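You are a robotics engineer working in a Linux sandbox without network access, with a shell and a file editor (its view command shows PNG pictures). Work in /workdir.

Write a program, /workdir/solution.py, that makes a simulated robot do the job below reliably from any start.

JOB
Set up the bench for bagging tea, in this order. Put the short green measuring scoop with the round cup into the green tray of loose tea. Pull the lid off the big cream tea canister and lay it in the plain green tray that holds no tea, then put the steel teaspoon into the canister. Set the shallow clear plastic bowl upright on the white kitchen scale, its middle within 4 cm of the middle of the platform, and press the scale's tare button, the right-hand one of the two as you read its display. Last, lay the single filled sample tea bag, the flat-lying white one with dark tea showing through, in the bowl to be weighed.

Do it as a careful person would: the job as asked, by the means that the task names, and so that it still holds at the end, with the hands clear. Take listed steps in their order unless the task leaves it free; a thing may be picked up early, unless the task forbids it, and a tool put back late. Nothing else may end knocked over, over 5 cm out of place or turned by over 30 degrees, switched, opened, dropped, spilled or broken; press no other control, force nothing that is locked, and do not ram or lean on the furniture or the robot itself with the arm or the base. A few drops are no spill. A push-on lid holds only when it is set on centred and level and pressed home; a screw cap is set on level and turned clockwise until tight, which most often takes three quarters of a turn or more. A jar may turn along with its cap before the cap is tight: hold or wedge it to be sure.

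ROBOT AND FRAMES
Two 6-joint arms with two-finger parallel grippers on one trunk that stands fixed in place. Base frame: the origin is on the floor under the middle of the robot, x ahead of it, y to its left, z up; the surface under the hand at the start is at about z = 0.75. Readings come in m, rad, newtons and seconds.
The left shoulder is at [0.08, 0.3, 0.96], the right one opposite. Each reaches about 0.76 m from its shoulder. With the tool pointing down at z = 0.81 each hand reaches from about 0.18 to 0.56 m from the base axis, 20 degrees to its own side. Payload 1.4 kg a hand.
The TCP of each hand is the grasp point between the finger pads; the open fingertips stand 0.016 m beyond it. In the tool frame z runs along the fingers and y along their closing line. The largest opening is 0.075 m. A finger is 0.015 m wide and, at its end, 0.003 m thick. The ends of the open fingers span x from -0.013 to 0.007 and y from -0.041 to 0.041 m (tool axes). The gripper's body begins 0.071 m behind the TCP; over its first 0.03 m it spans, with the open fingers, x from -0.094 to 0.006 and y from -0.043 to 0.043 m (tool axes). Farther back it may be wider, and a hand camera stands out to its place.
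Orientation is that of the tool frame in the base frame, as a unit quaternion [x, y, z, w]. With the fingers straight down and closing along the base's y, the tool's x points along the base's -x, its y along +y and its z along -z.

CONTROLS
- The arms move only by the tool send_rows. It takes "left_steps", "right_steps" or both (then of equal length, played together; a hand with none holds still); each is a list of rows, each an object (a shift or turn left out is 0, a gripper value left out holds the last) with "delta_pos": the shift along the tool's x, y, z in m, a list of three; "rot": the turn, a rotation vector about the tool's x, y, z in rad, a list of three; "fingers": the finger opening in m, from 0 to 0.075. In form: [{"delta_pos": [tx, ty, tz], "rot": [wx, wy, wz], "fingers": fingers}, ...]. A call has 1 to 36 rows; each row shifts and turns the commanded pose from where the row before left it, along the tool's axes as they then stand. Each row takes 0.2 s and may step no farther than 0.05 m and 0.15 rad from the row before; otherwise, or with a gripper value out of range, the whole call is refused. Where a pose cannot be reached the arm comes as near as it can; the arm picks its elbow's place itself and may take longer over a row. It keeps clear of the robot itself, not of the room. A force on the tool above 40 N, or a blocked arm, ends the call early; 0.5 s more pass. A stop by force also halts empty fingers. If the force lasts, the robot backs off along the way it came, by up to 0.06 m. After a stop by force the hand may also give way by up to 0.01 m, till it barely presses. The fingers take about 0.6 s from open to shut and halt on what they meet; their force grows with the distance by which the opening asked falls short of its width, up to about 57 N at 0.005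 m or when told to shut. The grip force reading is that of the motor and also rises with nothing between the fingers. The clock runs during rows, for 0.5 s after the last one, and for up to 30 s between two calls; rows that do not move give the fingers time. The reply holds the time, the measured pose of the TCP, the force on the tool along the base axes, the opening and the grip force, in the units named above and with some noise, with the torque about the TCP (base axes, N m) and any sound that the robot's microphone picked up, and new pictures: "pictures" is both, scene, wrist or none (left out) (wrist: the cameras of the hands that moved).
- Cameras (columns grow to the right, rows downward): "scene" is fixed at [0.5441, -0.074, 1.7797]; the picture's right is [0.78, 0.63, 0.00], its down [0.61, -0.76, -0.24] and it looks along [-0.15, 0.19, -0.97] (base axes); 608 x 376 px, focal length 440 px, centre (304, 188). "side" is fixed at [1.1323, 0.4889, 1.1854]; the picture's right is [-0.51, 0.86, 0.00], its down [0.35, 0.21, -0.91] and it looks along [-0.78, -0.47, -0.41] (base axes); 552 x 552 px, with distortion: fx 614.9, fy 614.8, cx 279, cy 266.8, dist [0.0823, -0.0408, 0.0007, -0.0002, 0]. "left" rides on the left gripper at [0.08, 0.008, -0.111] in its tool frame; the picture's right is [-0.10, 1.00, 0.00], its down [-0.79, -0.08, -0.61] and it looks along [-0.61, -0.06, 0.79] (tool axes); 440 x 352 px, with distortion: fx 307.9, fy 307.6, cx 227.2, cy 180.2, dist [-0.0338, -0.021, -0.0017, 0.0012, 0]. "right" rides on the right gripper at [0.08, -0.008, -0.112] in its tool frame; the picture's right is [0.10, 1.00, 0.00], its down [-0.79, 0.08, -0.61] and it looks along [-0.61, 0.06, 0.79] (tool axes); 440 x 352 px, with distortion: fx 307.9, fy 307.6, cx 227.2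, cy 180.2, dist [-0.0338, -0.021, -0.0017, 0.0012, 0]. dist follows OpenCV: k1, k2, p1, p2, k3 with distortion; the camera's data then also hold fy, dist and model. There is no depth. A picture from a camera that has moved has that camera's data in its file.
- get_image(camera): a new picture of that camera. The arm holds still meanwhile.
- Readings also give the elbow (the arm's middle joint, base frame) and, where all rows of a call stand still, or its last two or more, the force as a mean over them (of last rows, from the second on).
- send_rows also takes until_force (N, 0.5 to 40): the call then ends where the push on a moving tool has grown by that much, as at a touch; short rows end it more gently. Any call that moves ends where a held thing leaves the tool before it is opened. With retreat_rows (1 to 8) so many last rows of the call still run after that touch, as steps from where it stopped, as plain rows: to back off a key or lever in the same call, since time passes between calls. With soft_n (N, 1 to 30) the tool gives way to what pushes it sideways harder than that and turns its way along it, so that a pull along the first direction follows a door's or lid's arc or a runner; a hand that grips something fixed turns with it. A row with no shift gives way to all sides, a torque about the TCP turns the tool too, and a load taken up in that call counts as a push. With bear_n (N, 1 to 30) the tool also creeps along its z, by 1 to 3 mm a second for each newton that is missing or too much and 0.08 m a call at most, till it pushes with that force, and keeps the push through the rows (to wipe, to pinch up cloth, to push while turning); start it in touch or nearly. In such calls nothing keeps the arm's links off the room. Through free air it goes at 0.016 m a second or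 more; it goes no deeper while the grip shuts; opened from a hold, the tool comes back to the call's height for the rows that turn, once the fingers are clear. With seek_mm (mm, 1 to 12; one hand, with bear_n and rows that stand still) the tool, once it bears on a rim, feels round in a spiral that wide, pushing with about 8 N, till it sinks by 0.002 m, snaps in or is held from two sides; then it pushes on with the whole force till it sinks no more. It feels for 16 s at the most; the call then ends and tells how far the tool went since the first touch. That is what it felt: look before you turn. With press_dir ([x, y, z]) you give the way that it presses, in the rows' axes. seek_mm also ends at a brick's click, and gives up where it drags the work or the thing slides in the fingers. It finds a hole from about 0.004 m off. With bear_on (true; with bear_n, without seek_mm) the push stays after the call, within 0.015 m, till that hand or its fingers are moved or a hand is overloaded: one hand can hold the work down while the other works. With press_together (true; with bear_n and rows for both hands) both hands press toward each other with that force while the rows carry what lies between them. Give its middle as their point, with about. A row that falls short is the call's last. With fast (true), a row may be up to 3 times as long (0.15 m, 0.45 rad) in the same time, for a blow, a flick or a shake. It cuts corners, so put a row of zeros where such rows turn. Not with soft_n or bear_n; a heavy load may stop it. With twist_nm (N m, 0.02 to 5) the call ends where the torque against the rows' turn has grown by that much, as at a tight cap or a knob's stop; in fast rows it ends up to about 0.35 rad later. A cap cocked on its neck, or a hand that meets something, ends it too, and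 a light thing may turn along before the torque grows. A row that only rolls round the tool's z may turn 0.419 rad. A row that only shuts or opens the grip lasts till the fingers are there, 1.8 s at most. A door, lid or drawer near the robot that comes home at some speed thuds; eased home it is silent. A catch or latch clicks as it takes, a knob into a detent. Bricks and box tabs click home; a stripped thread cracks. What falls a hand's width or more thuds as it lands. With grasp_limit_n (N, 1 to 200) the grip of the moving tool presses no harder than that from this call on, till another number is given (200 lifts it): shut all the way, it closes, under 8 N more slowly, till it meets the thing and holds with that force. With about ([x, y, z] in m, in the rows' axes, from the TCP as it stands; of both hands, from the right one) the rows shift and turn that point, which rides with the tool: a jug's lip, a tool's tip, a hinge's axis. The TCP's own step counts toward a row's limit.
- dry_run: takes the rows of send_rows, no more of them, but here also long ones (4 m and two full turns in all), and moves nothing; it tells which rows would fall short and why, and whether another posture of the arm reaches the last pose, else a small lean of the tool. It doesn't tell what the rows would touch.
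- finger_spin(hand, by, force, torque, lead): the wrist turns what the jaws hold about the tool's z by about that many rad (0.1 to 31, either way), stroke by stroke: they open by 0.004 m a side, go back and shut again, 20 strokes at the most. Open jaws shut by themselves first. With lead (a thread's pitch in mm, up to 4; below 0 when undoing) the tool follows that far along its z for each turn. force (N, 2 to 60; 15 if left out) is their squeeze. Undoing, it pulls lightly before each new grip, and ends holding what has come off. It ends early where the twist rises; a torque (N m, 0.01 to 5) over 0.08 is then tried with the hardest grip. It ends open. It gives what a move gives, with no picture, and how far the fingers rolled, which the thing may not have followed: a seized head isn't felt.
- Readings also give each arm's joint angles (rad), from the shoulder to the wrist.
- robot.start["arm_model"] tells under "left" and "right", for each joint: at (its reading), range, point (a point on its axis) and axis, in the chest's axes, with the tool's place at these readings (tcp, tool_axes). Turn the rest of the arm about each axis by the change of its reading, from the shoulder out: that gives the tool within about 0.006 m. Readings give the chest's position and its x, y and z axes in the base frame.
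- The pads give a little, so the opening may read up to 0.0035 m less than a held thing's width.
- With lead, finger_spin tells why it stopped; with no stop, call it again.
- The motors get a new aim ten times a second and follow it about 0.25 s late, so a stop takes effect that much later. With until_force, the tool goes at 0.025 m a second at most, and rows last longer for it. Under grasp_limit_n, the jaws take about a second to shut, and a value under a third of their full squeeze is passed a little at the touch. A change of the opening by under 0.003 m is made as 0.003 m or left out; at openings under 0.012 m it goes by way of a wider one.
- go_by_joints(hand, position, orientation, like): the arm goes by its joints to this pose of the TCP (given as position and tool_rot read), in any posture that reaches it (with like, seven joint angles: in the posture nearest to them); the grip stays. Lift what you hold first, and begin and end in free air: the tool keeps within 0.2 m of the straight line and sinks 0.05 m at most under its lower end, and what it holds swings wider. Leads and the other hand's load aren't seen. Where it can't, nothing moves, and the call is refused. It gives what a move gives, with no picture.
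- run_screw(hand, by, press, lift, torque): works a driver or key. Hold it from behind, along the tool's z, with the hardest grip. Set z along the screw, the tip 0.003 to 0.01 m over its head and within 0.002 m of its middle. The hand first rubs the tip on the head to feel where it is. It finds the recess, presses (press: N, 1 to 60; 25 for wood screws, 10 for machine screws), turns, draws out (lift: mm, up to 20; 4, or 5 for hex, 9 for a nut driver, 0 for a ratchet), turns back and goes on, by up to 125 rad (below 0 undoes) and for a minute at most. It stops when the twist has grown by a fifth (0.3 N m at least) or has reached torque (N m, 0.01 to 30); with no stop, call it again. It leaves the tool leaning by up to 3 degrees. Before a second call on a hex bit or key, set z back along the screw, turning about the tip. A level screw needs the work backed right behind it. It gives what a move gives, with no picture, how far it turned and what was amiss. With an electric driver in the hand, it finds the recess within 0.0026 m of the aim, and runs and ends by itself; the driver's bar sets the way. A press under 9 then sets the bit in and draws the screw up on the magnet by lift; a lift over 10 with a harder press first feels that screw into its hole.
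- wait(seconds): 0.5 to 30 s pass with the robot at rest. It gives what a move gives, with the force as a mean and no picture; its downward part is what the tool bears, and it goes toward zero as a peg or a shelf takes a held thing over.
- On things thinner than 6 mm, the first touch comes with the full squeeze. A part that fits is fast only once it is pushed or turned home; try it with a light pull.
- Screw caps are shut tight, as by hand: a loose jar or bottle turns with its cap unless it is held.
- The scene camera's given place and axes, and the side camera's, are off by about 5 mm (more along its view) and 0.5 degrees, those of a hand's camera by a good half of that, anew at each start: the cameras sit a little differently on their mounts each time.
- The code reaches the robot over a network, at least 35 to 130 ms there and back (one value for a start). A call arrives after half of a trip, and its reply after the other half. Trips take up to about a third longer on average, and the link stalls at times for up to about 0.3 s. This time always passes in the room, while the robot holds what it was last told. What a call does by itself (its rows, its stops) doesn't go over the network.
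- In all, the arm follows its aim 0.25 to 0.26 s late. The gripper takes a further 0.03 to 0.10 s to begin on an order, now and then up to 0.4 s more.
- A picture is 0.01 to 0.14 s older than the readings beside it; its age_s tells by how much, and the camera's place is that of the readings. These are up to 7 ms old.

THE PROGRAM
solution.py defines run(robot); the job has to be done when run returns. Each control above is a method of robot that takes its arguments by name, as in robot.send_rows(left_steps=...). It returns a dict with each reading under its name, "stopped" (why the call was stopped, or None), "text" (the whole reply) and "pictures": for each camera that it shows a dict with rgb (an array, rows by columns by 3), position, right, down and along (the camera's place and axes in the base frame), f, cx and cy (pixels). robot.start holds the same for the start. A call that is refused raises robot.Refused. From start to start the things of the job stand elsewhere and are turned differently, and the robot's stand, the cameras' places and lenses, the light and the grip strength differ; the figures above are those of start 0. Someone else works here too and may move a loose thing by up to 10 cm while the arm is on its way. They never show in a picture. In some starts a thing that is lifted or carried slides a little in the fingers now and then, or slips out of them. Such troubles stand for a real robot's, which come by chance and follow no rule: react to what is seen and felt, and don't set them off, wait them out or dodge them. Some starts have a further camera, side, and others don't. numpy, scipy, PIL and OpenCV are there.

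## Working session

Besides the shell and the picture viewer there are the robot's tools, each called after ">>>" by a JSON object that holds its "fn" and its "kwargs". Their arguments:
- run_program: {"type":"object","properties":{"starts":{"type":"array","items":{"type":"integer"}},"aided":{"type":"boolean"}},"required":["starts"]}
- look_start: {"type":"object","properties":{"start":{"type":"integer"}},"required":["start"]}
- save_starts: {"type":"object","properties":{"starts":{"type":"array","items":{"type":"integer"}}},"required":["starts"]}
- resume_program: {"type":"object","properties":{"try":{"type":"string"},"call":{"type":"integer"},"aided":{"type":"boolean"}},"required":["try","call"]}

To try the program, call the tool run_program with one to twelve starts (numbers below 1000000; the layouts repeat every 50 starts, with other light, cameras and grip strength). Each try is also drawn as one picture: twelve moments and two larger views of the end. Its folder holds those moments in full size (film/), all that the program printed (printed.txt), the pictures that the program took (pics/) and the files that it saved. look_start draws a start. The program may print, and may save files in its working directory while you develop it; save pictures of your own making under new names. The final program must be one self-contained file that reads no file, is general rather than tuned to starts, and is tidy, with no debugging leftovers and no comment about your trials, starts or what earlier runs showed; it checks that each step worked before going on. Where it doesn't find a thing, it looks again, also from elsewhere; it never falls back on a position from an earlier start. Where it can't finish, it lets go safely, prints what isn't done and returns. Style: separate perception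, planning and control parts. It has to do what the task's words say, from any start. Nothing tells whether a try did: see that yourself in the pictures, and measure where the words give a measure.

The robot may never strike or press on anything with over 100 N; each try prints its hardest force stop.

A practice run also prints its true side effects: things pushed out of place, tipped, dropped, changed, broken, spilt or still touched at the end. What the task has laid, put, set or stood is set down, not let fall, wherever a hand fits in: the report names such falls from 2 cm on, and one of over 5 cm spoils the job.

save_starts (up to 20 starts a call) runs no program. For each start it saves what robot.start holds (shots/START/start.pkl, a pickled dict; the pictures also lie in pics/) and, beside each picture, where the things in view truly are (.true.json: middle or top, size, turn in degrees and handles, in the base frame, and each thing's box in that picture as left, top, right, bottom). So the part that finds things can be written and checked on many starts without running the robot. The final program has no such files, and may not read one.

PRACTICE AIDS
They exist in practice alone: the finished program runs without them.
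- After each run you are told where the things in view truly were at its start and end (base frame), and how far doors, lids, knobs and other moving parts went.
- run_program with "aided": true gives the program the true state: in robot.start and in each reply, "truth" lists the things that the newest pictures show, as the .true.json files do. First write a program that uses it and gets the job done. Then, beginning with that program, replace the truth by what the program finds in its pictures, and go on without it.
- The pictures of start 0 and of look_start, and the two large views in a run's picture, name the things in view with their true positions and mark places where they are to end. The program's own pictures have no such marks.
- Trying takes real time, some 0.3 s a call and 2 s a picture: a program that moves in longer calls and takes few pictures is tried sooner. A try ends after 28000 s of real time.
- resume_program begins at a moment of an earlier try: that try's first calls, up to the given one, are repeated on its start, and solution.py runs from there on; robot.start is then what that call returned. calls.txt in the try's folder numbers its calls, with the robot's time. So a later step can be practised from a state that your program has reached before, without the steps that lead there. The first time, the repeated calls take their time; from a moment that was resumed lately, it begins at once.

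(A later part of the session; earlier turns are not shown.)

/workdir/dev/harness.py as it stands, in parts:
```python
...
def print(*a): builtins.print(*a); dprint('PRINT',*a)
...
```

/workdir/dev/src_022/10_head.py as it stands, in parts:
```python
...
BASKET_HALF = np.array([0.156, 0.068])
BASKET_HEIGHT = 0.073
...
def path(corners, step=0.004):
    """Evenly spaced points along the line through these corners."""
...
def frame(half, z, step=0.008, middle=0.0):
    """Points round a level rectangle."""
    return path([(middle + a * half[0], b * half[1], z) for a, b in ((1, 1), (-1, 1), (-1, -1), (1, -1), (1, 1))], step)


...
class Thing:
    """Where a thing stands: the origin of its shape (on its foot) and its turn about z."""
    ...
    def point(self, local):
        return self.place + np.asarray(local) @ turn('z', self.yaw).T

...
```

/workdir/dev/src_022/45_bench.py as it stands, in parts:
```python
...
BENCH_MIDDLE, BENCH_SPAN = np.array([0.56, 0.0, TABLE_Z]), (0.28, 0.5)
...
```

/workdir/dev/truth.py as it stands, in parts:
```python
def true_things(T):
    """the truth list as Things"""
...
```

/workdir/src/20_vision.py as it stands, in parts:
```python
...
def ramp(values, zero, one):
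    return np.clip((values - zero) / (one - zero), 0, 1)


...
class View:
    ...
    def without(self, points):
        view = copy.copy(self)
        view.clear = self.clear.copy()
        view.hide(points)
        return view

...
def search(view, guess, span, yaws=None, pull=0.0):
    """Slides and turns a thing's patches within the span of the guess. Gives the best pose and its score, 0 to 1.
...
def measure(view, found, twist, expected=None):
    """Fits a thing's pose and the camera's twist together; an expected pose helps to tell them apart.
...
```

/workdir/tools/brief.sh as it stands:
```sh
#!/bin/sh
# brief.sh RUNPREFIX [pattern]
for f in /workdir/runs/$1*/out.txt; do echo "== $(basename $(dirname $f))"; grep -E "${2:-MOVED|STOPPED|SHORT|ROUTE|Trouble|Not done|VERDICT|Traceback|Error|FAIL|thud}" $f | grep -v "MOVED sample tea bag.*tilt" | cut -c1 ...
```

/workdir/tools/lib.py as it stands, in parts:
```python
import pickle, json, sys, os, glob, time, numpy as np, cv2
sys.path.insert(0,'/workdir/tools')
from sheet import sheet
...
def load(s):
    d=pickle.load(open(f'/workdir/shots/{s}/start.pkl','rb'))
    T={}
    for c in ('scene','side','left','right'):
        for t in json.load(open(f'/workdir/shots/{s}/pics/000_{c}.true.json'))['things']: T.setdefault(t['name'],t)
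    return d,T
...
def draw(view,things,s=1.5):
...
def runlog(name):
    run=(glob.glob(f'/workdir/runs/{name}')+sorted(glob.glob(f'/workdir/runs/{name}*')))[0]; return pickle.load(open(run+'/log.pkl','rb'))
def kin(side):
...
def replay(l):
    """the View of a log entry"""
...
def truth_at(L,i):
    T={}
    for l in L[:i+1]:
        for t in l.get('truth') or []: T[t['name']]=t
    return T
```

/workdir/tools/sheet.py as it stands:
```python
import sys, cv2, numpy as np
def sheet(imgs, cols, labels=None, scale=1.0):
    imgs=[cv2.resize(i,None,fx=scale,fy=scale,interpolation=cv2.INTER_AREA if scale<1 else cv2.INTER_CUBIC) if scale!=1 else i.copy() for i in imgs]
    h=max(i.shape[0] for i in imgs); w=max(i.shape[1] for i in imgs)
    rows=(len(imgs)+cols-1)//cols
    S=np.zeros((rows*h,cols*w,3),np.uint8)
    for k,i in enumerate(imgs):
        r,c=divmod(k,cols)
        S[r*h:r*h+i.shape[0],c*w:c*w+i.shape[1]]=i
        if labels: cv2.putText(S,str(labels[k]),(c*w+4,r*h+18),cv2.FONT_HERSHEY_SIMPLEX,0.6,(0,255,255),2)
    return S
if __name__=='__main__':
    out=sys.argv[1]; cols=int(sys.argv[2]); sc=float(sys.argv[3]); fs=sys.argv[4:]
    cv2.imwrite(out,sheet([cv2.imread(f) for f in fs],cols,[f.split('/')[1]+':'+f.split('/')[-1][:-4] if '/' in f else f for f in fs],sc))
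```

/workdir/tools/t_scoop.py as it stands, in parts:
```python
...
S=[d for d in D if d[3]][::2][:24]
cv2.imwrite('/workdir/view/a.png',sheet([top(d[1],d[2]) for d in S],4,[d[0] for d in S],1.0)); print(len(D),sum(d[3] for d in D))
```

>>> {"fn": "run_program", "kwargs": {"starts": [55,64,67,56,101,79,61,66,75,69], "aided": true}}

```text
start 55: the program ran to its end; ended at 307 s after 265 calls; force stops 0; side effects: none; picture: runs/023_start55/film.png
truly, at the start (base frame, m): measuring scoop middle [0.685, 0.178, 0.767], turned -123.0 degrees; tea tray middle [0.702, 0.02, 0.78], turned -88.0 degrees; stock canister middle [0.468, 0.158, 0.8], turned -179.0 degrees; spare tray top [0.691, 0.186, 0.754], turned -87.0 degrees; teaspoon middle [0.437, -0.16, 0.757], turned 63.0 degrees; weighing bowl middle [0.47, 0.0, 0.769], turned -90.0 degrees; scale platform top [0.629, -0.164, 0.782], turned -90.0 degrees; tare button middle [0.539, -0.151, 0.772], slid to -0.0 (shut 0.0, open 0.002); sample tea bag middle [0.44, -0.3, 0.757], turned -90.0 degrees; lid middle [0.468, 0.158, 0.858], turned -179.0 degrees; empty tea bag middle [0.567, -0.308, 0.754]; empty tea bag middle [0.576, -0.302, 0.756]; empty tea bag middle [0.577, -0.306, 0.758]; filled tea bag middle [0.603, 0.323, 0.825], turned -89.0 degrees; empty tea bag middle [0.584, -0.312, 0.756]; empty tea bag middle [0.587, -0.316, 0.757]
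truly, at the end (base frame, m): measuring scoop middle [0.628, 0.017, 0.784], turned -165.0 degrees; tea tray middle [0.701, 0.02, 0.78], turned -88.0 degrees; stock canister middle [0.467, 0.158, 0.8], turned -180.0 degrees; spare tray top [0.689, 0.187, 0.754], turned -87.0 degrees; teaspoon middle [0.445, 0.131, 0.82], turned 51.0 degrees; weighing bowl middle [0.643, -0.15, 0.801], turned -104.0 degrees; scale platform top [0.629, -0.164, 0.782], turned -90.0 degrees; tare button middle [0.539, -0.151, 0.772], slid to -0.0 (shut 0.0, open 0.002); sample tea bag middle [0.65, -0.148, 0.795]; empty tea bag middle [0.567, -0.308, 0.754]; empty tea bag middle [0.577, -0.306, 0.758]; empty tea bag middle [0.576, -0.302, 0.756]; empty tea bag middle [0.584, -0.312, 0.756]; empty tea bag middle [0.587, -0.316, 0.757]; power button middle [0.545, -0.131, 0.772], slid to -0.0 (shut 0.0, open 0.002); pink basket middle [0.647, -0.312, 0.786], turned -91.0 degrees
truly, parts that move: tare button slides from 0 (shut) to 2 (open) mm: -0 at the start, -0 to 1.5 on the way, -0 at the end; power button slides from 0 (shut) to 2 (open) mm: -0 at the start, -0 to -0 on the way, -0 at the end
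The bench is set up.

start 64: the program ran to its end; ended at 304 s after 254 calls; force stops 0; side effects: none; picture: runs/023_start64/film.png
truly, at the start (base frame, m): measuring scoop middle [0.635, 0.228, 0.767], turned -123.0 degrees; tea tray middle [0.652, 0.07, 0.78], turned -88.0 degrees; stock canister middle [0.414, 0.207, 0.8], turned 96.0 degrees; spare tray top [0.641, 0.236, 0.754], turned -87.0 degrees; teaspoon middle [0.372, -0.124, 0.757], turned 81.0 degrees; weighing bowl middle [0.42, 0.05, 0.769], turned -90.0 degrees; scale platform top [0.579, -0.114, 0.782], turned -90.0 degrees; tare button middle [0.489, -0.101, 0.772], slid to -0.0 (shut 0.0, open 0.002); sample tea bag middle [0.39, -0.25, 0.757], turned -90.0 degrees; lid middle [0.414, 0.207, 0.858], turned 96.0 degrees; empty tea bag middle [0.517, -0.258, 0.754]; empty tea bag middle [0.527, -0.256, 0.758]; empty tea bag middle [0.526, -0.252, 0.756]; filled tea bag middle [0.553, 0.373, 0.825], turned -89.0 degrees; empty tea bag middle [0.537, -0.266, 0.757]; filled tea bag middle [0.573, 0.374, 0.825], turned -90.0 degrees
truly, at the end (base frame, m): measuring scoop middle [0.584, 0.072, 0.779], turned -171.0 degrees; tea tray middle [0.652, 0.07, 0.78], turned -89.0 degrees; stock canister middle [0.418, 0.212, 0.8], turned 91.0 degrees; spare tray top [0.641, 0.236, 0.754], turned -87.0 degrees; teaspoon middle [0.443, 0.216, 0.816], turned -155.0 degrees; weighing bowl middle [0.588, -0.103, 0.801], turned -107.0 degrees; scale platform top [0.579, -0.114, 0.782], turned -90.0 degrees; tare button middle [0.489, -0.101, 0.772], slid to -0.0 (shut 0.0, open 0.002); sample tea bag middle [0.592, -0.103, 0.794]; empty tea bag middle [0.517, -0.258, 0.754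]; empty tea bag middle [0.527, -0.256, 0.758]; empty tea bag middle [0.526, -0.252, 0.756]; empty tea bag middle [0.537, -0.266, 0.757]; filled tea bag middle [0.56, 0.45, 0.825], turned -89.0 degrees; filled tea bag middle [0.567, 0.524, 0.826], turned -89.0 degrees; filled tea bag middle [0.553, 0.373, 0.825], turned -89.0 degrees
truly, parts that move: tare button slides from 0 (shut) to 2 (open) mm: -0 at the start, -0 to 1.5 on the way, -0 at the end; power button slides from 0 (shut) to 2 (open) mm: -0 at the start, -0 to -0 on the way, -0 at the end
The bench is set up.

start 67: the program ran to its end; ended at 296 s after 261 calls; force stops 0; side effects: none; picture: runs/023_start67/film.png
truly, at the start (base frame, m): measuring scoop middle [0.635, 0.278, 0.767], turned -123.0 degrees; tea tray middle [0.652, 0.12, 0.78], turned -88.0 degrees; stock canister middle [0.394, 0.267, 0.8], turned 80.0 degrees; spare tray top [0.641, 0.286, 0.754], turned -87.0 degrees; teaspoon middle [0.398, -0.073, 0.757], turned 102.0 degrees; weighing bowl middle [0.42, 0.1, 0.769], turned -90.0 degrees; scale platform top [0.579, -0.064, 0.782], turned -90.0 degrees; tare button middle [0.489, -0.051, 0.772], slid to -0.0 (shut 0.0, open 0.002); sample tea bag middle [0.39, -0.2, 0.757], turned -90.0 degrees; lid middle [0.394, 0.267, 0.858], turned 80.0 degrees; empty tea bag middle [0.517, -0.208, 0.754]; empty tea bag middle [0.527, -0.206, 0.758]; empty tea bag middle [0.526, -0.202, 0.756]; empty tea bag middle [0.537, -0.216, 0.757]; pink basket middle [0.597, -0.212, 0.786], turned -91.0 degrees; empty tea bag middle [0.616, -0.215, 0.797]
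truly, at the end (base frame, m): measuring scoop middle [0.583, 0.118, 0.785], turned -167.0 degrees; tea tray middle [0.652, 0.12, 0.78], turned -89.0 degrees; stock canister middle [0.393, 0.267, 0.8], turned 80.0 degrees; spare tray top [0.641, 0.286, 0.754], turned -87.0 degrees; teaspoon middle [0.405, 0.274, 0.812], turned -149.0 degrees; weighing bowl middle [0.593, -0.053, 0.801], turned -110.0 degrees; scale platform top [0.579, -0.064, 0.782], turned -90.0 degrees; tare button middle [0.489, -0.051, 0.772], slid to -0.0 (shut 0.0, open 0.002); sample tea bag middle [0.598, -0.052, 0.794]; empty tea bag middle [0.517, -0.208, 0.754]; empty tea bag middle [0.527, -0.206, 0.758]; empty tea bag middle [0.526, -0.202, 0.756]; empty tea bag middle [0.537, -0.216, 0.757]; filled tea bag middle [0.56, 0.5, 0.825], turned -89.0 degrees; filled tea bag middle [0.553, 0.423, 0.825], turned -89.0 degrees; filled tea bag middle [0.567, 0.574, 0.826], turned -89.0 degrees
truly, parts that move: tare button slides from 0 (shut) to 2 (open) mm: -0 at the start, -0 to 1.4 on the way, -0 at the end; power button slides from 0 (shut) to 2 (open) mm: -0 at the start, -0 to -0 on the way, -0 at the end
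The bench is set up.

start 56: the program ran to its end; ended at 315 s after 260 calls; force stops 0; side effects: none; picture: runs/023_start56/film.png
truly, at the start (base frame, m): measuring scoop middle [0.635, 0.228, 0.767], turned -123.0 degrees; tea tray middle [0.652, 0.07, 0.78], turned -88.0 degrees; stock canister middle [0.4, 0.211, 0.8], turned 99.0 degrees; spare tray top [0.641, 0.236, 0.754], turned -87.0 degrees; teaspoon middle [0.367, -0.116, 0.757], turned 83.0 degrees; weighing bowl middle [0.42, 0.05, 0.769], turned -90.0 degrees; scale platform top [0.579, -0.114, 0.782], turned -90.0 degrees; tare button middle [0.489, -0.101, 0.772], slid to -0.0 (shut 0.0, open 0.002); sample tea bag middle [0.39, -0.25, 0.757], turned -90.0 degrees; lid middle [0.4, 0.211, 0.858], turned 99.0 degrees; empty tea bag middle [0.517, -0.258, 0.754]; empty tea bag middle [0.527, -0.256, 0.758]; empty tea bag middle [0.526, -0.252, 0.756]; filled tea bag middle [0.553, 0.373, 0.825], turned -89.0 degrees; empty tea bag middle [0.537, -0.266, 0.757]; filled tea bag middle [0.573, 0.374, 0.825], turned -90.0 degrees
truly, at the end (base frame, m): measuring scoop middle [0.583, 0.068, 0.782], turned -167.0 degrees; tea tray middle [0.652, 0.07, 0.78], turned -89.0 degrees; stock canister middle [0.399, 0.211, 0.8], turned 99.0 degrees; spare tray top [0.641, 0.236, 0.754], turned -87.0 degrees; teaspoon middle [0.414, 0.22, 0.811], turned -147.0 degrees; weighing bowl middle [0.59, -0.102, 0.801], turned -106.0 degrees; scale platform top [0.579, -0.114, 0.782], turned -90.0 degrees; tare button middle [0.489, -0.101, 0.772], slid to -0.0 (shut 0.0, open 0.002); sample tea bag middle [0.592, -0.103, 0.794]; empty tea bag middle [0.517, -0.258, 0.754];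 empty tea bag middle [0.527, -0.256, 0.758]; empty tea bag middle [0.526, -0.252, 0.756]; empty tea bag middle [0.537, -0.266, 0.757]; filled tea bag middle [0.56, 0.45, 0.825], turned -89.0 degrees; filled tea bag middle [0.567, 0.524, 0.826], turned -89.0 degrees; pink basket middle [0.597, -0.262, 0.786], turned -91.0 degrees
truly, parts that move: tare button slides from 0 (shut) to 2 (open) mm: -0 at the start, -0 to 1.5 on the way, -0 at the end; power button slides from 0 (shut) to 2 (open) mm: -0 at the start, -0 to -0 on the way, -0 at the end
The bench is set up.

start 101: the program ran to its end; ended at 304 s after 262 calls; force stops 0; side effects: none; picture: runs/023_start101/film.png
truly, at the start (base frame, m): measuring scoop middle [0.685, 0.278, 0.767], turned -123.0 degrees; tea tray middle [0.702, 0.12, 0.78], turned -88.0 degrees; stock canister middle [0.47, 0.27, 0.8], turned -90.0 degrees; spare tray top [0.691, 0.286, 0.754], turned -87.0 degrees; teaspoon middle [0.427, -0.067, 0.757], turned 74.0 degrees; weighing bowl middle [0.47, 0.1, 0.769], turned -90.0 degrees; scale platform top [0.629, -0.064, 0.782], turned -90.0 degrees; tare button middle [0.539, -0.051, 0.772], slid to -0.0 (shut 0.0, open 0.002); sample tea bag middle [0.44, -0.2, 0.757], turned -90.0 degrees; lid middle [0.47, 0.27, 0.858], turned -90.0 degrees; empty tea bag middle [0.567, -0.208, 0.754]; empty tea bag middle [0.576, -0.213, 0.755]; empty tea bag middle [0.577, -0.206, 0.758]; empty tea bag middle [0.576, -0.202, 0.756]; empty tea bag middle [0.584, -0.212, 0.756]; empty tea bag middle [0.587, -0.216, 0.757]
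truly, at the end (base frame, m): measuring scoop middle [0.63, 0.12, 0.786], turned 177.0 degrees; tea tray middle [0.702, 0.12, 0.78], turned -89.0 degrees; stock canister middle [0.47, 0.27, 0.8], turned -90.0 degrees; spare tray top [0.691, 0.287, 0.754], turned -87.0 degrees; teaspoon middle [0.482, 0.268, 0.809], turned 179.0 degrees; weighing bowl middle [0.638, -0.043, 0.801], turned -109.0 degrees; scale platform top [0.629, -0.064, 0.782], turned -90.0 degrees; tare button middle [0.539, -0.051, 0.772], slid to -0.0 (shut 0.0, open 0.002); sample tea bag middle [0.639, -0.04, 0.794]; empty tea bag middle [0.567, -0.208, 0.752]; empty tea bag middle [0.576, -0.213, 0.755]; empty tea bag middle [0.577, -0.206, 0.758]; empty tea bag middle [0.576, -0.202, 0.756]; empty tea bag middle [0.584, -0.212, 0.756]; empty tea bag middle [0.587, -0.216, 0.757]; filled tea bag middle [0.61, 0.5, 0.825], turned -89.0 degrees
truly, parts that move: tare button slides from 0 (shut) to 2 (open) mm: -0 at the start, -0 to 1.2 on the way, -0 at the end; power button slides from 0 (shut) to 2 (open) mm: -0 at the start, -0 to -0 on the way, -0 at the end
The bench is set up.

start 79: the program ran to its end; ended at 304 s after 259 calls; force stops 0; side effects: none; picture: runs/023_start79/film.png
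truly, at the start (base frame, m): measuring scoop middle [0.635, 0.228, 0.767], turned -123.0 degrees; tea tray middle [0.652, 0.07, 0.78], turned -88.0 degrees; stock canister middle [0.386, 0.24, 0.8], turned 2.0 degrees; spare tray top [0.641, 0.236, 0.754], turned -87.0 degrees; teaspoon middle [0.401, -0.128, 0.757], turned 100.0 degrees; weighing bowl middle [0.42, 0.05, 0.769], turned -90.0 degrees; scale platform top [0.579, -0.114, 0.782], turned -90.0 degrees; tare button middle [0.489, -0.101, 0.772], slid to -0.0 (shut 0.0, open 0.002); sample tea bag middle [0.39, -0.25, 0.757], turned -90.0 degrees; lid middle [0.386, 0.24, 0.858], turned 2.0 degrees; empty tea bag middle [0.517, -0.258, 0.754]; empty tea bag middle [0.527, -0.256, 0.758]; empty tea bag middle [0.526, -0.252, 0.756]; filled tea bag middle [0.553, 0.373, 0.825], turned -89.0 degrees; empty tea bag middle [0.537, -0.266, 0.757]; filled tea bag middle [0.573, 0.374, 0.825], turned -90.0 degrees
truly, at the end (base frame, m): measuring scoop middle [0.581, 0.072, 0.786], turned -175.0 degrees; tea tray middle [0.652, 0.07, 0.78], turned -89.0 degrees; stock canister middle [0.385, 0.24, 0.8], turned 2.0 degrees; spare tray top [0.641, 0.236, 0.754], turned -87.0 degrees; teaspoon middle [0.396, 0.248, 0.809], turned -153.0 degrees; weighing bowl middle [0.591, -0.101, 0.801], turned -107.0 degrees; scale platform top [0.579, -0.114, 0.782], turned -90.0 degrees; tare button middle [0.489, -0.101, 0.772], slid to -0.0 (shut 0.0, open 0.002); sample tea bag middle [0.595, -0.1, 0.794]; empty tea bag middle [0.521, -0.258, 0.754]; empty tea bag middle [0.53, -0.257, 0.758]; empty tea bag middle [0.529, -0.252, 0.756]; empty tea bag middle [0.541, -0.266, 0.757]; filled tea bag middle [0.56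, 0.45, 0.825], turned -89.0 degrees; filled tea bag middle [0.567, 0.524, 0.826], turned -89.0 degrees; filled tea bag middle [0.553, 0.373, 0.825], turned -89.0 degrees
truly, parts that move: tare button slides from 0 (shut) to 2 (open) mm: -0 at the start, -0 to 1.5 on the way, -0 at the end; power button slides from 0 (shut) to 2 (open) mm: -0 at the start, -0 to -0 on the way, -0 at the end
The bench is set up.

start 61: the program ran to its end; ended at 308 s after 263 calls; force stops 0; side effects: none; picture: runs/023_start61/film.png
truly, at the start (base frame, m): measuring scoop middle [0.585, 0.228, 0.767], turned -123.0 degrees; tea tray middle [0.602, 0.07, 0.78], turned -88.0 degrees; stock canister middle [0.353, 0.217, 0.8], turned 172.0 degrees; spare tray top [0.591, 0.236, 0.754], turned -87.0 degrees; teaspoon middle [0.329, -0.114, 0.757], turned 62.0 degrees; weighing bowl middle [0.37, 0.05, 0.769], turned -90.0 degrees; scale platform top [0.529, -0.114, 0.782], turned -90.0 degrees; tare button middle [0.439, -0.101, 0.772], slid to -0.0 (shut 0.0, open 0.002); sample tea bag middle [0.34, -0.25, 0.757], turned -90.0 degrees; lid middle [0.353, 0.217, 0.858], turned 172.0 degrees; empty tea bag middle [0.467, -0.258, 0.754]; filled tea bag middle [0.503, 0.373, 0.825], turned -89.0 degrees; empty tea bag middle [0.477, -0.256, 0.758]; empty tea bag middle [0.476, -0.252, 0.756]; empty tea bag middle [0.487, -0.266, 0.757]; empty tea bag middle [0.484, -0.262, 0.756]
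truly, at the end (base frame, m): measuring scoop middle [0.534, 0.066, 0.781], turned -164.0 degrees; tea tray middle [0.602, 0.07, 0.78], turned -89.0 degrees; stock canister middle [0.352, 0.217, 0.8], turned 171.0 degrees; spare tray top [0.591, 0.235, 0.754], turned -87.0 degrees; teaspoon middle [0.368, 0.225, 0.81], turned -130.0 degrees; weighing bowl middle [0.541, -0.102, 0.801], turned 179.0 degrees; scale platform top [0.529, -0.114, 0.782], turned -90.0 degrees; tare button middle [0.439, -0.101, 0.772], slid to -0.0 (shut 0.0, open 0.002); sample tea bag middle [0.545, -0.103, 0.794]; empty tea bag middle [0.467, -0.258, 0.754]; empty tea bag middle [0.477, -0.256, 0.758]; empty tea bag middle [0.476, -0.252, 0.756]; empty tea bag middle [0.487, -0.266, 0.757]; filled tea bag middle [0.51, 0.45, 0.825], turned -89.0 degrees; filled tea bag middle [0.517, 0.524, 0.826], turned -89.0 degrees; filled tea bag middle [0.503, 0.373, 0.825], turned -89.0 degrees
truly, parts that move: tare button slides from 0 (shut) to 2 (open) mm: -0 at the start, -0 to 1.5 on the way, -0 at the end; power button slides from 0 (shut) to 2 (open) mm: -0 at the start, -0 to -0 on the way, -0 at the end
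The bench is set up.

start 66: the program ran to its end; ended at 287 s after 252 calls; force stops 0; side effects: none; picture: runs/023_start66/film.png
truly, at the start (base frame, m): measuring scoop middle [0.585, 0.228, 0.767], turned -123.0 degrees; tea tray middle [0.602, 0.07, 0.78], turned -88.0 degrees; stock canister middle [0.37, 0.22, 0.8], turned -90.0 degrees; spare tray top [0.591, 0.236, 0.754], turned -87.0 degrees; teaspoon middle [0.326, -0.129, 0.757], turned 82.0 degrees; weighing bowl middle [0.37, 0.05, 0.769], turned -90.0 degrees; scale platform top [0.529, -0.114, 0.782], turned -90.0 degrees; tare button middle [0.439, -0.101, 0.772], slid to -0.0 (shut 0.0, open 0.002); sample tea bag middle [0.34, -0.25, 0.757], turned -90.0 degrees; lid middle [0.37, 0.22, 0.858], turned -90.0 degrees; empty tea bag middle [0.467, -0.258, 0.754]; filled tea bag middle [0.503, 0.373, 0.825], turned -89.0 degrees; empty tea bag middle [0.477, -0.256, 0.758]; empty tea bag middle [0.476, -0.263, 0.755]; empty tea bag middle [0.476, -0.252, 0.756]; empty tea bag middle [0.487, -0.266, 0.757]
truly, at the end (base frame, m): measuring scoop middle [0.534, 0.072, 0.783], turned -172.0 degrees; tea tray middle [0.602, 0.07, 0.78], turned -89.0 degrees; stock canister middle [0.37, 0.22, 0.8], turned -90.0 degrees; spare tray top [0.591, 0.236, 0.754], turned -87.0 degrees; teaspoon middle [0.374, 0.212, 0.807], turned 119.0 degrees; weighing bowl middle [0.551, -0.104, 0.801], turned 177.0 degrees; scale platform top [0.529, -0.114, 0.782], turned -90.0 degrees; tare button middle [0.439, -0.101, 0.772], slid to -0.0 (shut 0.0, open 0.002); sample tea bag middle [0.554, -0.106, 0.794]; empty tea bag middle [0.467, -0.259, 0.75]; empty tea bag middle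 [0.477, -0.256, 0.758]; empty tea bag middle [0.476, -0.252, 0.756]; empty tea bag middle [0.484, -0.262, 0.756]; empty tea bag middle [0.487, -0.266, 0.757]; filled tea bag middle [0.51, 0.45, 0.825], turned -89.0 degrees; filled tea bag middle [0.517, 0.524, 0.826], turned -89.0 degrees
truly, parts that move: tare button slides from 0 (shut) to 2 (open) mm: -0 at the start, -0 to 1.5 on the way, -0 at the end; power button slides from 0 (shut) to 2 (open) mm: -0 at the start, -0 to -0 on the way, -0 at the end
The bench is set up.

start 75: the program ran to its end; ended at 287 s after 263 calls; force stops 0; side effects: none; picture: runs/023_start75/film.png
truly, at the start (base frame, m): measuring scoop middle [0.635, 0.278, 0.767], turned -123.0 degrees; tea tray middle [0.652, 0.12, 0.78], turned -88.0 degrees; stock canister middle [0.42, 0.27, 0.8], turned -90.0 degrees; spare tray top [0.641, 0.286, 0.754], turned -87.0 degrees; teaspoon middle [0.405, -0.071, 0.757], turned 85.0 degrees; weighing bowl middle [0.42, 0.1, 0.769], turned -90.0 degrees; scale platform top [0.579, -0.064, 0.782], turned -90.0 degrees; tare button middle [0.489, -0.051, 0.772], slid to -0.0 (shut 0.0, open 0.002); sample tea bag middle [0.39, -0.2, 0.757], turned -90.0 degrees; lid middle [0.42, 0.27, 0.858], turned -90.0 degrees; empty tea bag middle [0.517, -0.208, 0.754]; empty tea bag middle [0.527, -0.206, 0.758]; empty tea bag middle [0.526, -0.202, 0.756]; empty tea bag middle [0.537, -0.216, 0.757]; filled tea bag middle [0.553, 0.423, 0.825], turned -89.0 degrees; filled tea bag middle [0.573, 0.424, 0.825], turned -90.0 degrees
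truly, at the end (base frame, m): measuring scoop middle [0.584, 0.11, 0.783], turned -154.0 degrees; tea tray middle [0.652, 0.12, 0.78], turned -88.0 degrees; stock canister middle [0.419, 0.27, 0.8], turned -90.0 degrees; spare tray top [0.641, 0.281, 0.754], turned -86.0 degrees; teaspoon middle [0.426, 0.272, 0.81], turned -144.0 degrees; weighing bowl middle [0.591, -0.057, 0.801], turned -71.0 degrees; scale platform top [0.579, -0.064, 0.782], turned -90.0 degrees; tare button middle [0.489, -0.051, 0.772], slid to -0.0 (shut 0.0, open 0.002); sample tea bag middle [0.597, -0.058, 0.794]; empty tea bag middle [0.517, -0.233, 0.752]; empty tea bag middle [0.527, -0.222, 0.758]; empty tea bag middle [0.526, -0.218, 0.756]; empty tea bag middle [0.538, -0.231, 0.757]; filled tea bag middle [0.56, 0.5, 0.825], turned -89.0 degrees; filled tea bag middle [0.553, 0.423, 0.825], turned -89.0 degrees; filled tea bag middle [0.567, 0.574, 0.826], turned -89.0 degrees
truly, parts that move: tare button slides from 0 (shut) to 2 (open) mm: -0 at the start, -0 to 1.5 on the way, -0 at the end; power button slides from 0 (shut) to 2 (open) mm: -0 at the start, -0 to -0 on the way, -0 at the end
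The bench is set up.

start 69: the program ran to its end; ended at 316 s after 259 calls; force stops 0; side effects: none; picture: runs/023_start69/film.png
truly, at the start (base frame, m): measuring scoop middle [0.685, 0.178, 0.767], turned -123.0 degrees; tea tray middle [0.702, 0.02, 0.78], turned -88.0 degrees; stock canister middle [0.456, 0.184, 0.8], turned -173.0 degrees; spare tray top [0.691, 0.186, 0.754], turned -87.0 degrees; teaspoon middle [0.45, -0.15, 0.757], turned 0.0 degrees; weighing bowl middle [0.47, 0.0, 0.769], turned -90.0 degrees; scale platform top [0.629, -0.164, 0.782], turned -90.0 degrees; tare button middle [0.539, -0.151, 0.772], slid to -0.0 (shut 0.0, open 0.002); sample tea bag middle [0.44, -0.3, 0.757], turned -90.0 degrees; lid middle [0.456, 0.184, 0.858], turned -173.0 degrees; empty tea bag middle [0.567, -0.308, 0.754]; empty tea bag middle [0.576, -0.302, 0.756]; empty tea bag middle [0.577, -0.306, 0.758]; filled tea bag middle [0.603, 0.323, 0.825], turned -89.0 degrees; empty tea bag middle [0.587, -0.316, 0.757]; filled tea bag middle [0.623, 0.324, 0.825], turned -90.0 degrees
truly, at the end (base frame, m): measuring scoop middle [0.629, 0.019, 0.782], turned -167.0 degrees; tea tray middle [0.699, 0.021, 0.78], turned -89.0 degrees; stock canister middle [0.455, 0.184, 0.8], turned -173.0 degrees; spare tray top [0.691, 0.186, 0.754], turned -87.0 degrees; teaspoon middle [0.455, 0.176, 0.806], turned 77.0 degrees; weighing bowl middle [0.638, -0.137, 0.801], turned -103.0 degrees; scale platform top [0.629, -0.164, 0.782], turned -90.0 degrees; tare button middle [0.539, -0.151, 0.772], slid to -0.0 (shut 0.0, open 0.002); sample tea bag middle [0.642, -0.141, 0.794]; empty tea bag middle [0.577, -0.306, 0.758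]; empty tea bag middle [0.576, -0.302, 0.756]; empty tea bag middle [0.587, -0.316, 0.757]; power button middle [0.545, -0.131, 0.772], slid to -0.0 (shut 0.0, open 0.002); pink basket middle [0.647, -0.312, 0.786], turned -91.0 degrees; filled tea bag middle [0.617, 0.474, 0.826], turned -89.0 degrees
truly, parts that move: tare button slides from 0 (shut) to 2 (open) mm: -0 at the start, -0 to 1.5 on the way, -0 at the end; power button slides from 0 (shut) to 2 (open) mm: -0 at the start, -0 to -0 on the way, -0 at the end
The bench is set up.
```

```bash
cd /workdir && tools/brief.sh 023; grep -h "hold spoon\|shut spoon\|lifted spoon\|down spoon\|left spoon\|JUDGE spoon" runs/023_*/out.txt | sed 's/deg.*open/open/' | cut -c1-120
```

```text
== 023_start101
[262|303s] VERDICT ok bowl 23 scoop tilt 15 bag 3 shifts {}
== 023_start55
[265|307s] VERDICT ok bowl 20 scoop tilt 18 bag 7 shifts {}
== 023_start56
[233|282s] STOPPED stopped in row 3 (right hand): the held thing left the tool; the commanded pose is now the measured one
[260|314s] VERDICT ok bowl 16 scoop tilt 6 bag 2 shifts {}
== 023_start61
[235|277s] STOPPED stopped in row 3 (right hand): the held thing left the tool; the commanded pose is now the measured one
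[263|308s] VERDICT ok bowl 17 scoop tilt 5 bag 4 shifts {}
== 023_start64
[129|155s] MOVED stock canister [414 207 800] -> [418 212 800] tilt 0 hands [438 214 865] [ 257 -339  999]
[254|304s] VERDICT ok bowl 14 scoop tilt 8 bag 4 shifts {'stock canister': 6}
== 023_start66
[11|19s] MOVED measuring scoop [585 228 767] -> [643 245 767] tilt 0 hands [564 239 823] [ 259 -340 1001]
[14|23s]    conf#4 l scoop q0.33 FAIL [604 239 757] yaw-122 err [-46 -16   3] -2 tw [ 0.   0.1 -0.1]
[252|287s] VERDICT ok bowl 24 scoop tilt 6 bag 4 shifts {}
== 023_start67
[261|296s] VERDICT ok bowl 18 scoop tilt 3 bag 5 shifts {}
== 023_start69
[246|298s] MOVED weighing bowl [ 640 -147  801] -> [ 639 -136  801] tilt 0 hands [222 501 998] [ 615 -148  804]
[259|316s] VERDICT ok bowl 28 scoop tilt 18 bag 6 shifts {}
== 023_start75
[5|6s]    see#0 S basket q0.41 FAIL [ 594 -226  750] yaw179 err [ -3 -14   0] -0
[89|98s]    see#14 S plain tray q0.49 FAIL [641 229 747] yaw4 err [  0 -52  -3] 0
[89|98s]    see#14 S plain tray q0.50 FAIL [641 229 747] yaw4 err [  0 -52  -3] 0
[172|190s] MOVED pink basket [ 597 -212  786] -> [ 599 -221  786] tilt 0 hands [220 501 999] [ 568 -132  836]
[249|268s] MOVED weighing bowl [594 -64 801] -> [592 -56 801] tilt 0 hands [220 501 999] [573 -67 809]
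[263|287s] VERDICT ok bowl 14 scoop tilt 7 bag 6 shifts {'spare tray': 4, 'pink basket': 11}
== 023_start79
[259|304s] VERDICT ok bowl 18 scoop tilt 3 bag 4 shifts {'pink basket': 4}
[92|111s] hold spoon left -0.92 [422 -87 766] pit15 lat-9 roll-58 rm0.37
[107|126s]   shut spoon err [ 1 -2  4] open 6.8 32.2 T[427 -67 757] yaw74 tilt7 z[748 766]
[110|130s]   lifted spoon err [0 0 0] open 6.8 32.0 T[429 -69 789] yaw74 tilt7 z[779 798]
[127|146s]   down spoon err [  0   0 -16] open 6.8 31.8 T[482 268 809] yaw-180 tilt53 z[748 870]
[130|150s]   left spoon err [-2  0 43] open 25.8 0.1 T[482 268 809] yaw179 tilt52 z[749 870]
[133|154s]    JUDGE spoon 1.000 2.753622
[100|120s] hold spoon right -0.75 [ 416 -209  764] pit21 lat-29 roll-52 rm0.91
[114|136s]   shut spoon err [2 1 0] open 7.5 40.0 T[ 439 -161  757] yaw64 tilt2 z[749 765]
[117|139s]   lifted spoon err [0 0 0] open 7.5 40.6 T[ 440 -161  786] yaw64 tilt2 z[778 794]
[137|159s]   down spoon err [  0   1 -12] open 7.5 40.2 T[442 133 825] yaw48 tilt99 z[756 893]
[140|163s]   left spoon err [ 1  1 45] open 26.5 0.1 T[445 131 822] yaw51 tilt100 z[753 891]
[144|171s]    JUDGE spoon 1.000 1.0965923
[94|119s] hold spoon left -0.88 [ 363 -151  766] pit23 lat-20 roll-40 rm0.42
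[110|136s]   shut spoon err [-1  0  4] open 7.6 42.8 T[ 365 -116  757] yaw83 tilt1 z[750 764]
[113|139s]   lifted spoon err [0 0 0] open 7.6 43.5 T[ 366 -117  788] yaw83 tilt1 z[780 795]
[129|157s]   down spoon err [  1  -1 -15] open 7.6 43.1 T[413 220 813] yaw-146 tilt58 z[749 877]
[132|161s]   left spoon err [ 1  0 45] open 26.5 0.1 T[415 221 812] yaw-147 tilt55 z[750 873]
[135|166s]    JUDGE spoon 1.000 2.1097116
[94|117s] hold spoon left -0.46 [ 317 -136  766] pit9 lat1 roll-55 rm0.41
[108|131s]   shut spoon err [ 1 -1  3] open 7.0 35.7 T[ 328 -114  757] yaw63 tilt1 z[750 764]
[111|135s]   lifted spoon err [0 0 0] open 7.0 36.0 T[ 327 -112  785] yaw63 tilt0 z[777 792]
[129|154s]   down spoon err [ 4  1 -8] open 7.0 36.2 T[368 225 810] yaw-130 tilt57 z[747 873]
[132|158s]   left spoon err [-1  3 48] open 26.1 0.3 T[368 225 810] yaw-130 tilt57 z[747 873]
[135|162s]    JUDGE spoon 1.000 2.0817266
[98|122s] hold spoon left -0.79 [ 361 -163  768] pit17 lat-3 roll-39 rm0.43
[113|138s]   shut spoon err [ 0 -1  9] open 6.7 44.6 T[ 371 -124  757] yaw82 tilt1 z[750 764]
[116|141s]   lifted spoon err [0 0 0] open 6.7 44.2 T[ 372 -126  789] yaw82 tilt1 z[782 797]
[128|155s]   down spoon err [ 5 -2 18] open 6.7 43.9 T[444 214 818] yaw-153 tilt58 z[754 882]
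[131|159s]   left spoon err [ 4 -1 76] open 25.5 0.1 T[444 216 817] yaw-155 tilt59 z[752 881]
[133|163s]    JUDGE spoon 1.000 2.1479945
[95|113s] hold spoon left -0.64 [ 318 -175  767] pit20 lat-15 roll-35 rm0.49
[108|126s]   shut spoon err [-1 -2  8] open 8.0 36.3 T[ 325 -129  757] yaw81 tilt1 z[750 765]
[111|130s]   lifted spoon err [0 0 0] open 8.0 35.8 T[ 326 -130  789] yaw81 tilt1 z[781 797]
[125|144s]   down spoon err [-1 -1  1] open 8.0 36.3 T[375 211 808] yaw119 tilt50 z[749 866]
[128|148s]   left spoon err [-4  0 56] open 26.0 0.1 T[374 212 807] yaw119 tilt50 z[749 865]
[131|153s]    JUDGE spoon 1.000 3.1252708
[98|114s] hold spoon left -0.68 [408 -98 767] pit22 lat-13 roll-29 rm0.47
[114|129s]   shut spoon err [-1 -1  2] open 7.3 40.4 T[398 -73 757] yaw102 tilt2 z[749 765]
[117|133s]   lifted spoon err [0 0 0] open 7.3 41.3 T[399 -75 787] yaw102 tilt2 z[779 795]
[134|150s]   down spoon err [ -1   0 -14] open 7.3 40.7 T[405 274 813] yaw-148 tilt54 z[752 873]
[137|153s]   left spoon err [-4  2 41] open 26.1 0.0 T[405 274 812] yaw-148 tilt51 z[753 871]
[140|158s]    JUDGE spoon 1.000 2.28116
[98|121s] hold spoon left -0.58 [ 415 -148  764] pit28 lat24 roll51 rm0.45
[112|136s]   shut spoon err [1 0 2] open 6.7 42.9 T[ 450 -151  757] yaw0 tilt0 z[750 764]
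[115|140s]   lifted spoon err [0 0 0] open 6.7 44.4 T[ 451 -152  785] yaw0 tilt0 z[777 792]
[132|158s]   down spoon err [ 1 -1 -4] open 6.7 43.9 T[455 175 807] yaw76 tilt50 z[749 865]
[135|162s]   left spoon err [-2 -1 56] open 25.8 0.1 T[455 176 807] yaw77 tilt50 z[748 865]
[138|167s]    JUDGE spoon 0.000 2.7996652
[93|109s] hold spoon left -0.69 [400 -96 763] pit17 lat-18 roll-46 rm0.44
[107|122s]   shut spoon err [-1 -3  5] open 7.4 41.8 T[403 -72 757] yaw85 tilt3 z[749 765]
[110|126s]   lifted spoon err [0 0 0] open 7.4 41.4 T[405 -74 789] yaw85 tilt3 z[781 797]
[127|142s]   down spoon err [  1   0 -13] open 7.0 41.1 T[425 270 814] yaw-145 tilt55 z[752 876]
[130|146s]   left spoon err [-4  1 42] open 26.3 0.0 T[427 272 811] yaw-144 tilt47 z[754 868]
[133|150s]    JUDGE spoon 1.000 2.3792279
[92|114s] hold spoon right -0.60 [ 404 -151  767] pit-3 lat15 roll103 rm0.26
[108|131s]   shut spoon err [ 1  1 -1] open 7.0 40.1 T[ 401 -128  757] yaw100 tilt0 z[750 764]
[111|134s]   lifted spoon err [0 0 0] open 7.0 39.3 T[ 402 -128  786] yaw100 tilt1 z[779 794]
[127|152s]   down spoon err [ 1  1 -7] open 7.0 40.1 T[395 248 811] yaw-154 tilt56 z[749 873]
[130|156s]   left spoon err [ 2  1 55] open 26.3 0.0 T[396 248 810] yaw-153 tilt52 z[750 870]
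[134|164s]    JUDGE spoon 1.000 2.9585576
```

```bash
cd /workdir/tools && cat > /tmp/v.py <<'EOF'
import sys; sys.path.insert(0,'/workdir/tools')
from lib import *
L=runlog('023_start75'); l=L[0]; v=replay(l); W=true_things(truth_at(L,0))
x=[s for s in l['sights'] if s[0]=='basket'][0]
a=draw(v,[Thing('basket',x[5],x[6])],2.0)
b=cv2.resize((v.cues['pink']*255).astype(np.uint8),None,fx=2,fy=2)
cv2.imwrite('/workdir/view/a.png',np.vstack([a,np.dstack([b]*3)]))
EOF
python3 /tmp/v.py
```

```text
(no output)
```

View /workdir/view/a.png

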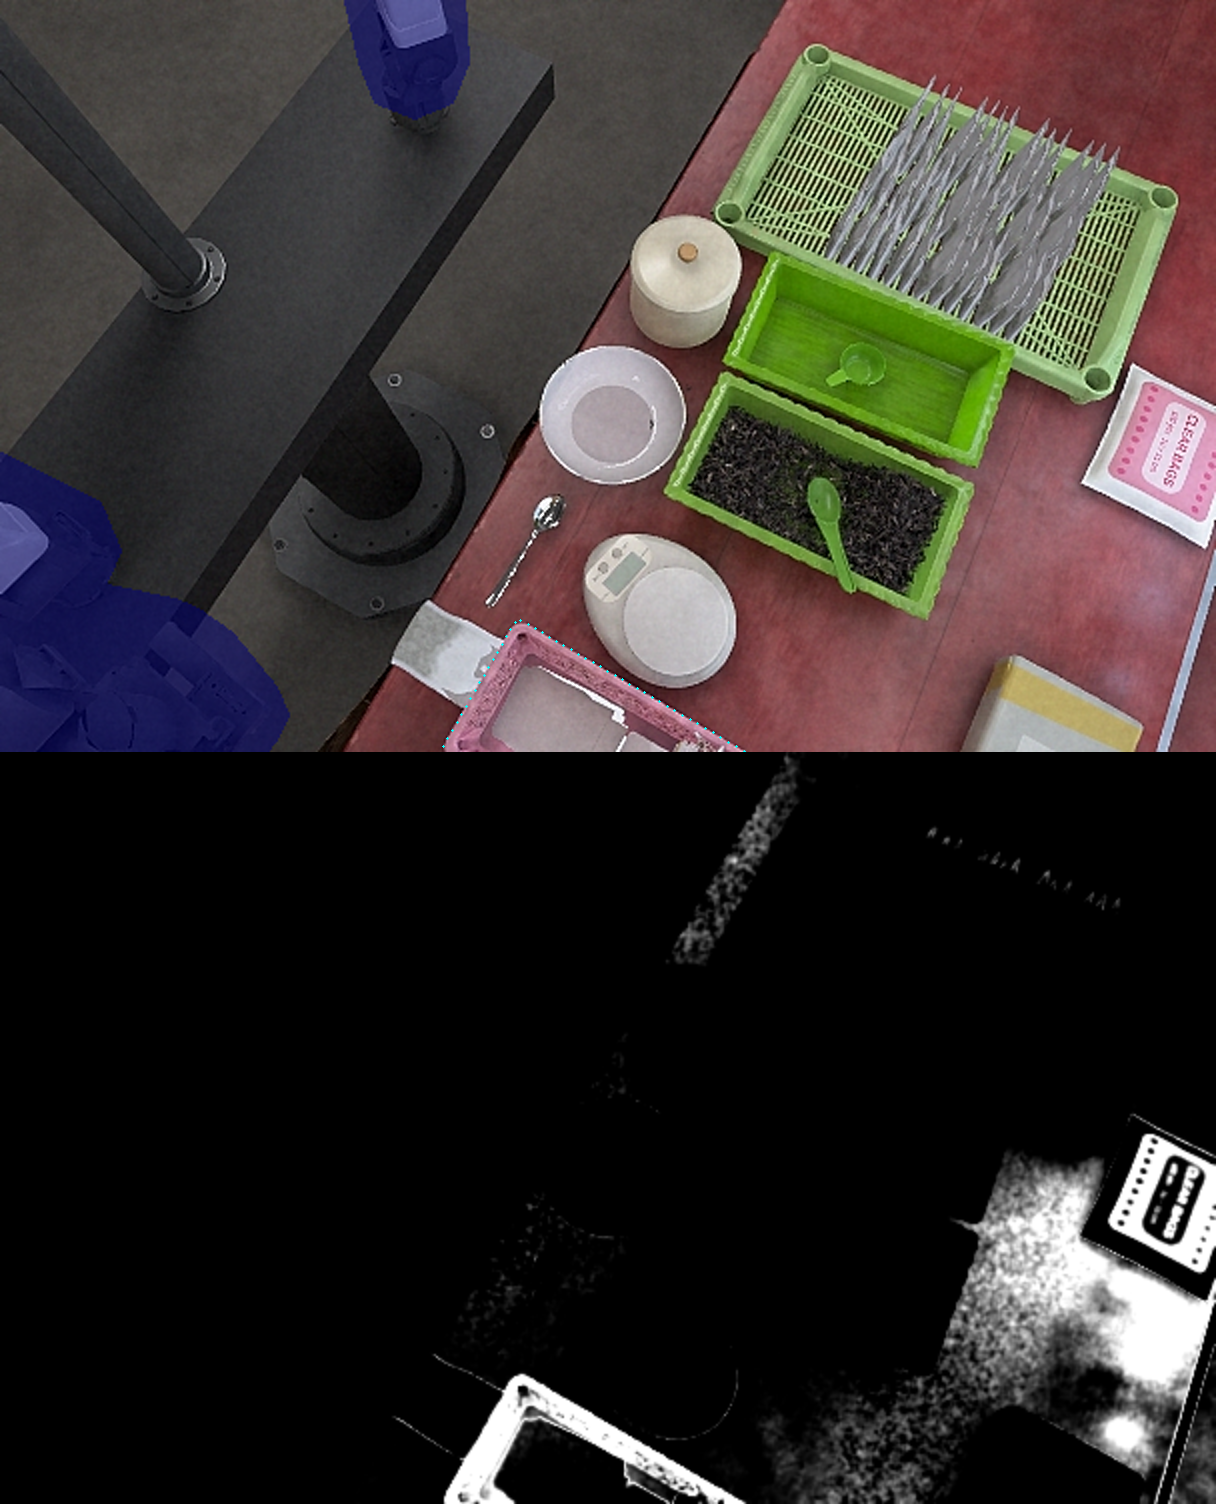

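```bash
cd /workdir/tools && cat > t_basket.py <<'EOF'
from lib import *
rows=[]
for run in sorted(glob.glob('/workdir/runs/01[4568]_*')+glob.glob('/workdir/runs/023_*')):
    L=pickle.load(open(run+'/log.pkl','rb')); l=L[0]; v=replay(l); T=truth_at(L,len(L)-1)
    xs=[s for s in l['sights'] if s[0]=='basket']
    if not xs: continue
    b=Thing('basket',xs[0][5],xs[0][6]); out=[]
    for hid in (0,1):
        w=v.without(b.point(frame(BASKET_HALF+0.02,BASKET_HEIGHT))) if hid else v
        f,sc=search(w,Thing('basket',BENCH_MIDDLE),BENCH_SPAN); s,seen=measure(w,f,np.zeros(3))
        out+=[sc,s.quality,seen,s.thing.place[0],s.thing.place[1]]
    rows.append(out)
A=np.array(rows); np.set_printoptions(precision=2)
q=A[:,0]*A[:,1]*ramp(A[:,2],.2,.5); print(A[np.argsort(q)[:8],:5])
q=A[:,5]*A[:,6]*ramp(A[:,7],.1,.3); print(A[np.argsort(-q)[:8],5:])
print(len(A),A[:,:3].min(0))
EOF
time python3 t_basket.py
```

```text
[[ 0.7   0.79  0.42  0.59 -0.23]
 [ 0.68  0.92  0.44  0.56 -0.27]
 [ 0.89  0.57  0.78  0.59 -0.27]
 [ 0.86  0.65  1.    0.6  -0.3 ]
 [ 0.93  0.62  1.    0.59 -0.25]
 [ 0.94  0.62  1.    0.65 -0.32]
 [ 0.74  0.84  0.5   0.65 -0.21]
 [ 0.92  0.7   0.95  0.59 -0.26]]
[[0.64 0.65 1.   0.74 0.14]
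 [0.64 0.58 0.71 0.83 0.42]
 [0.68 0.54 0.64 0.84 0.39]
 [0.69 0.5  0.64 0.82 0.4 ]
 [0.61 0.54 1.   0.84 0.33]
 [0.67 0.47 1.   0.79 0.25]
 [0.64 0.46 1.   0.78 0.25]
 [0.69 0.4  0.72 0.82 0.35]]
50 [0.68 0.57 0.42]
real	0m43.353s
user	0m41.378s
sys	0m2.632s
```

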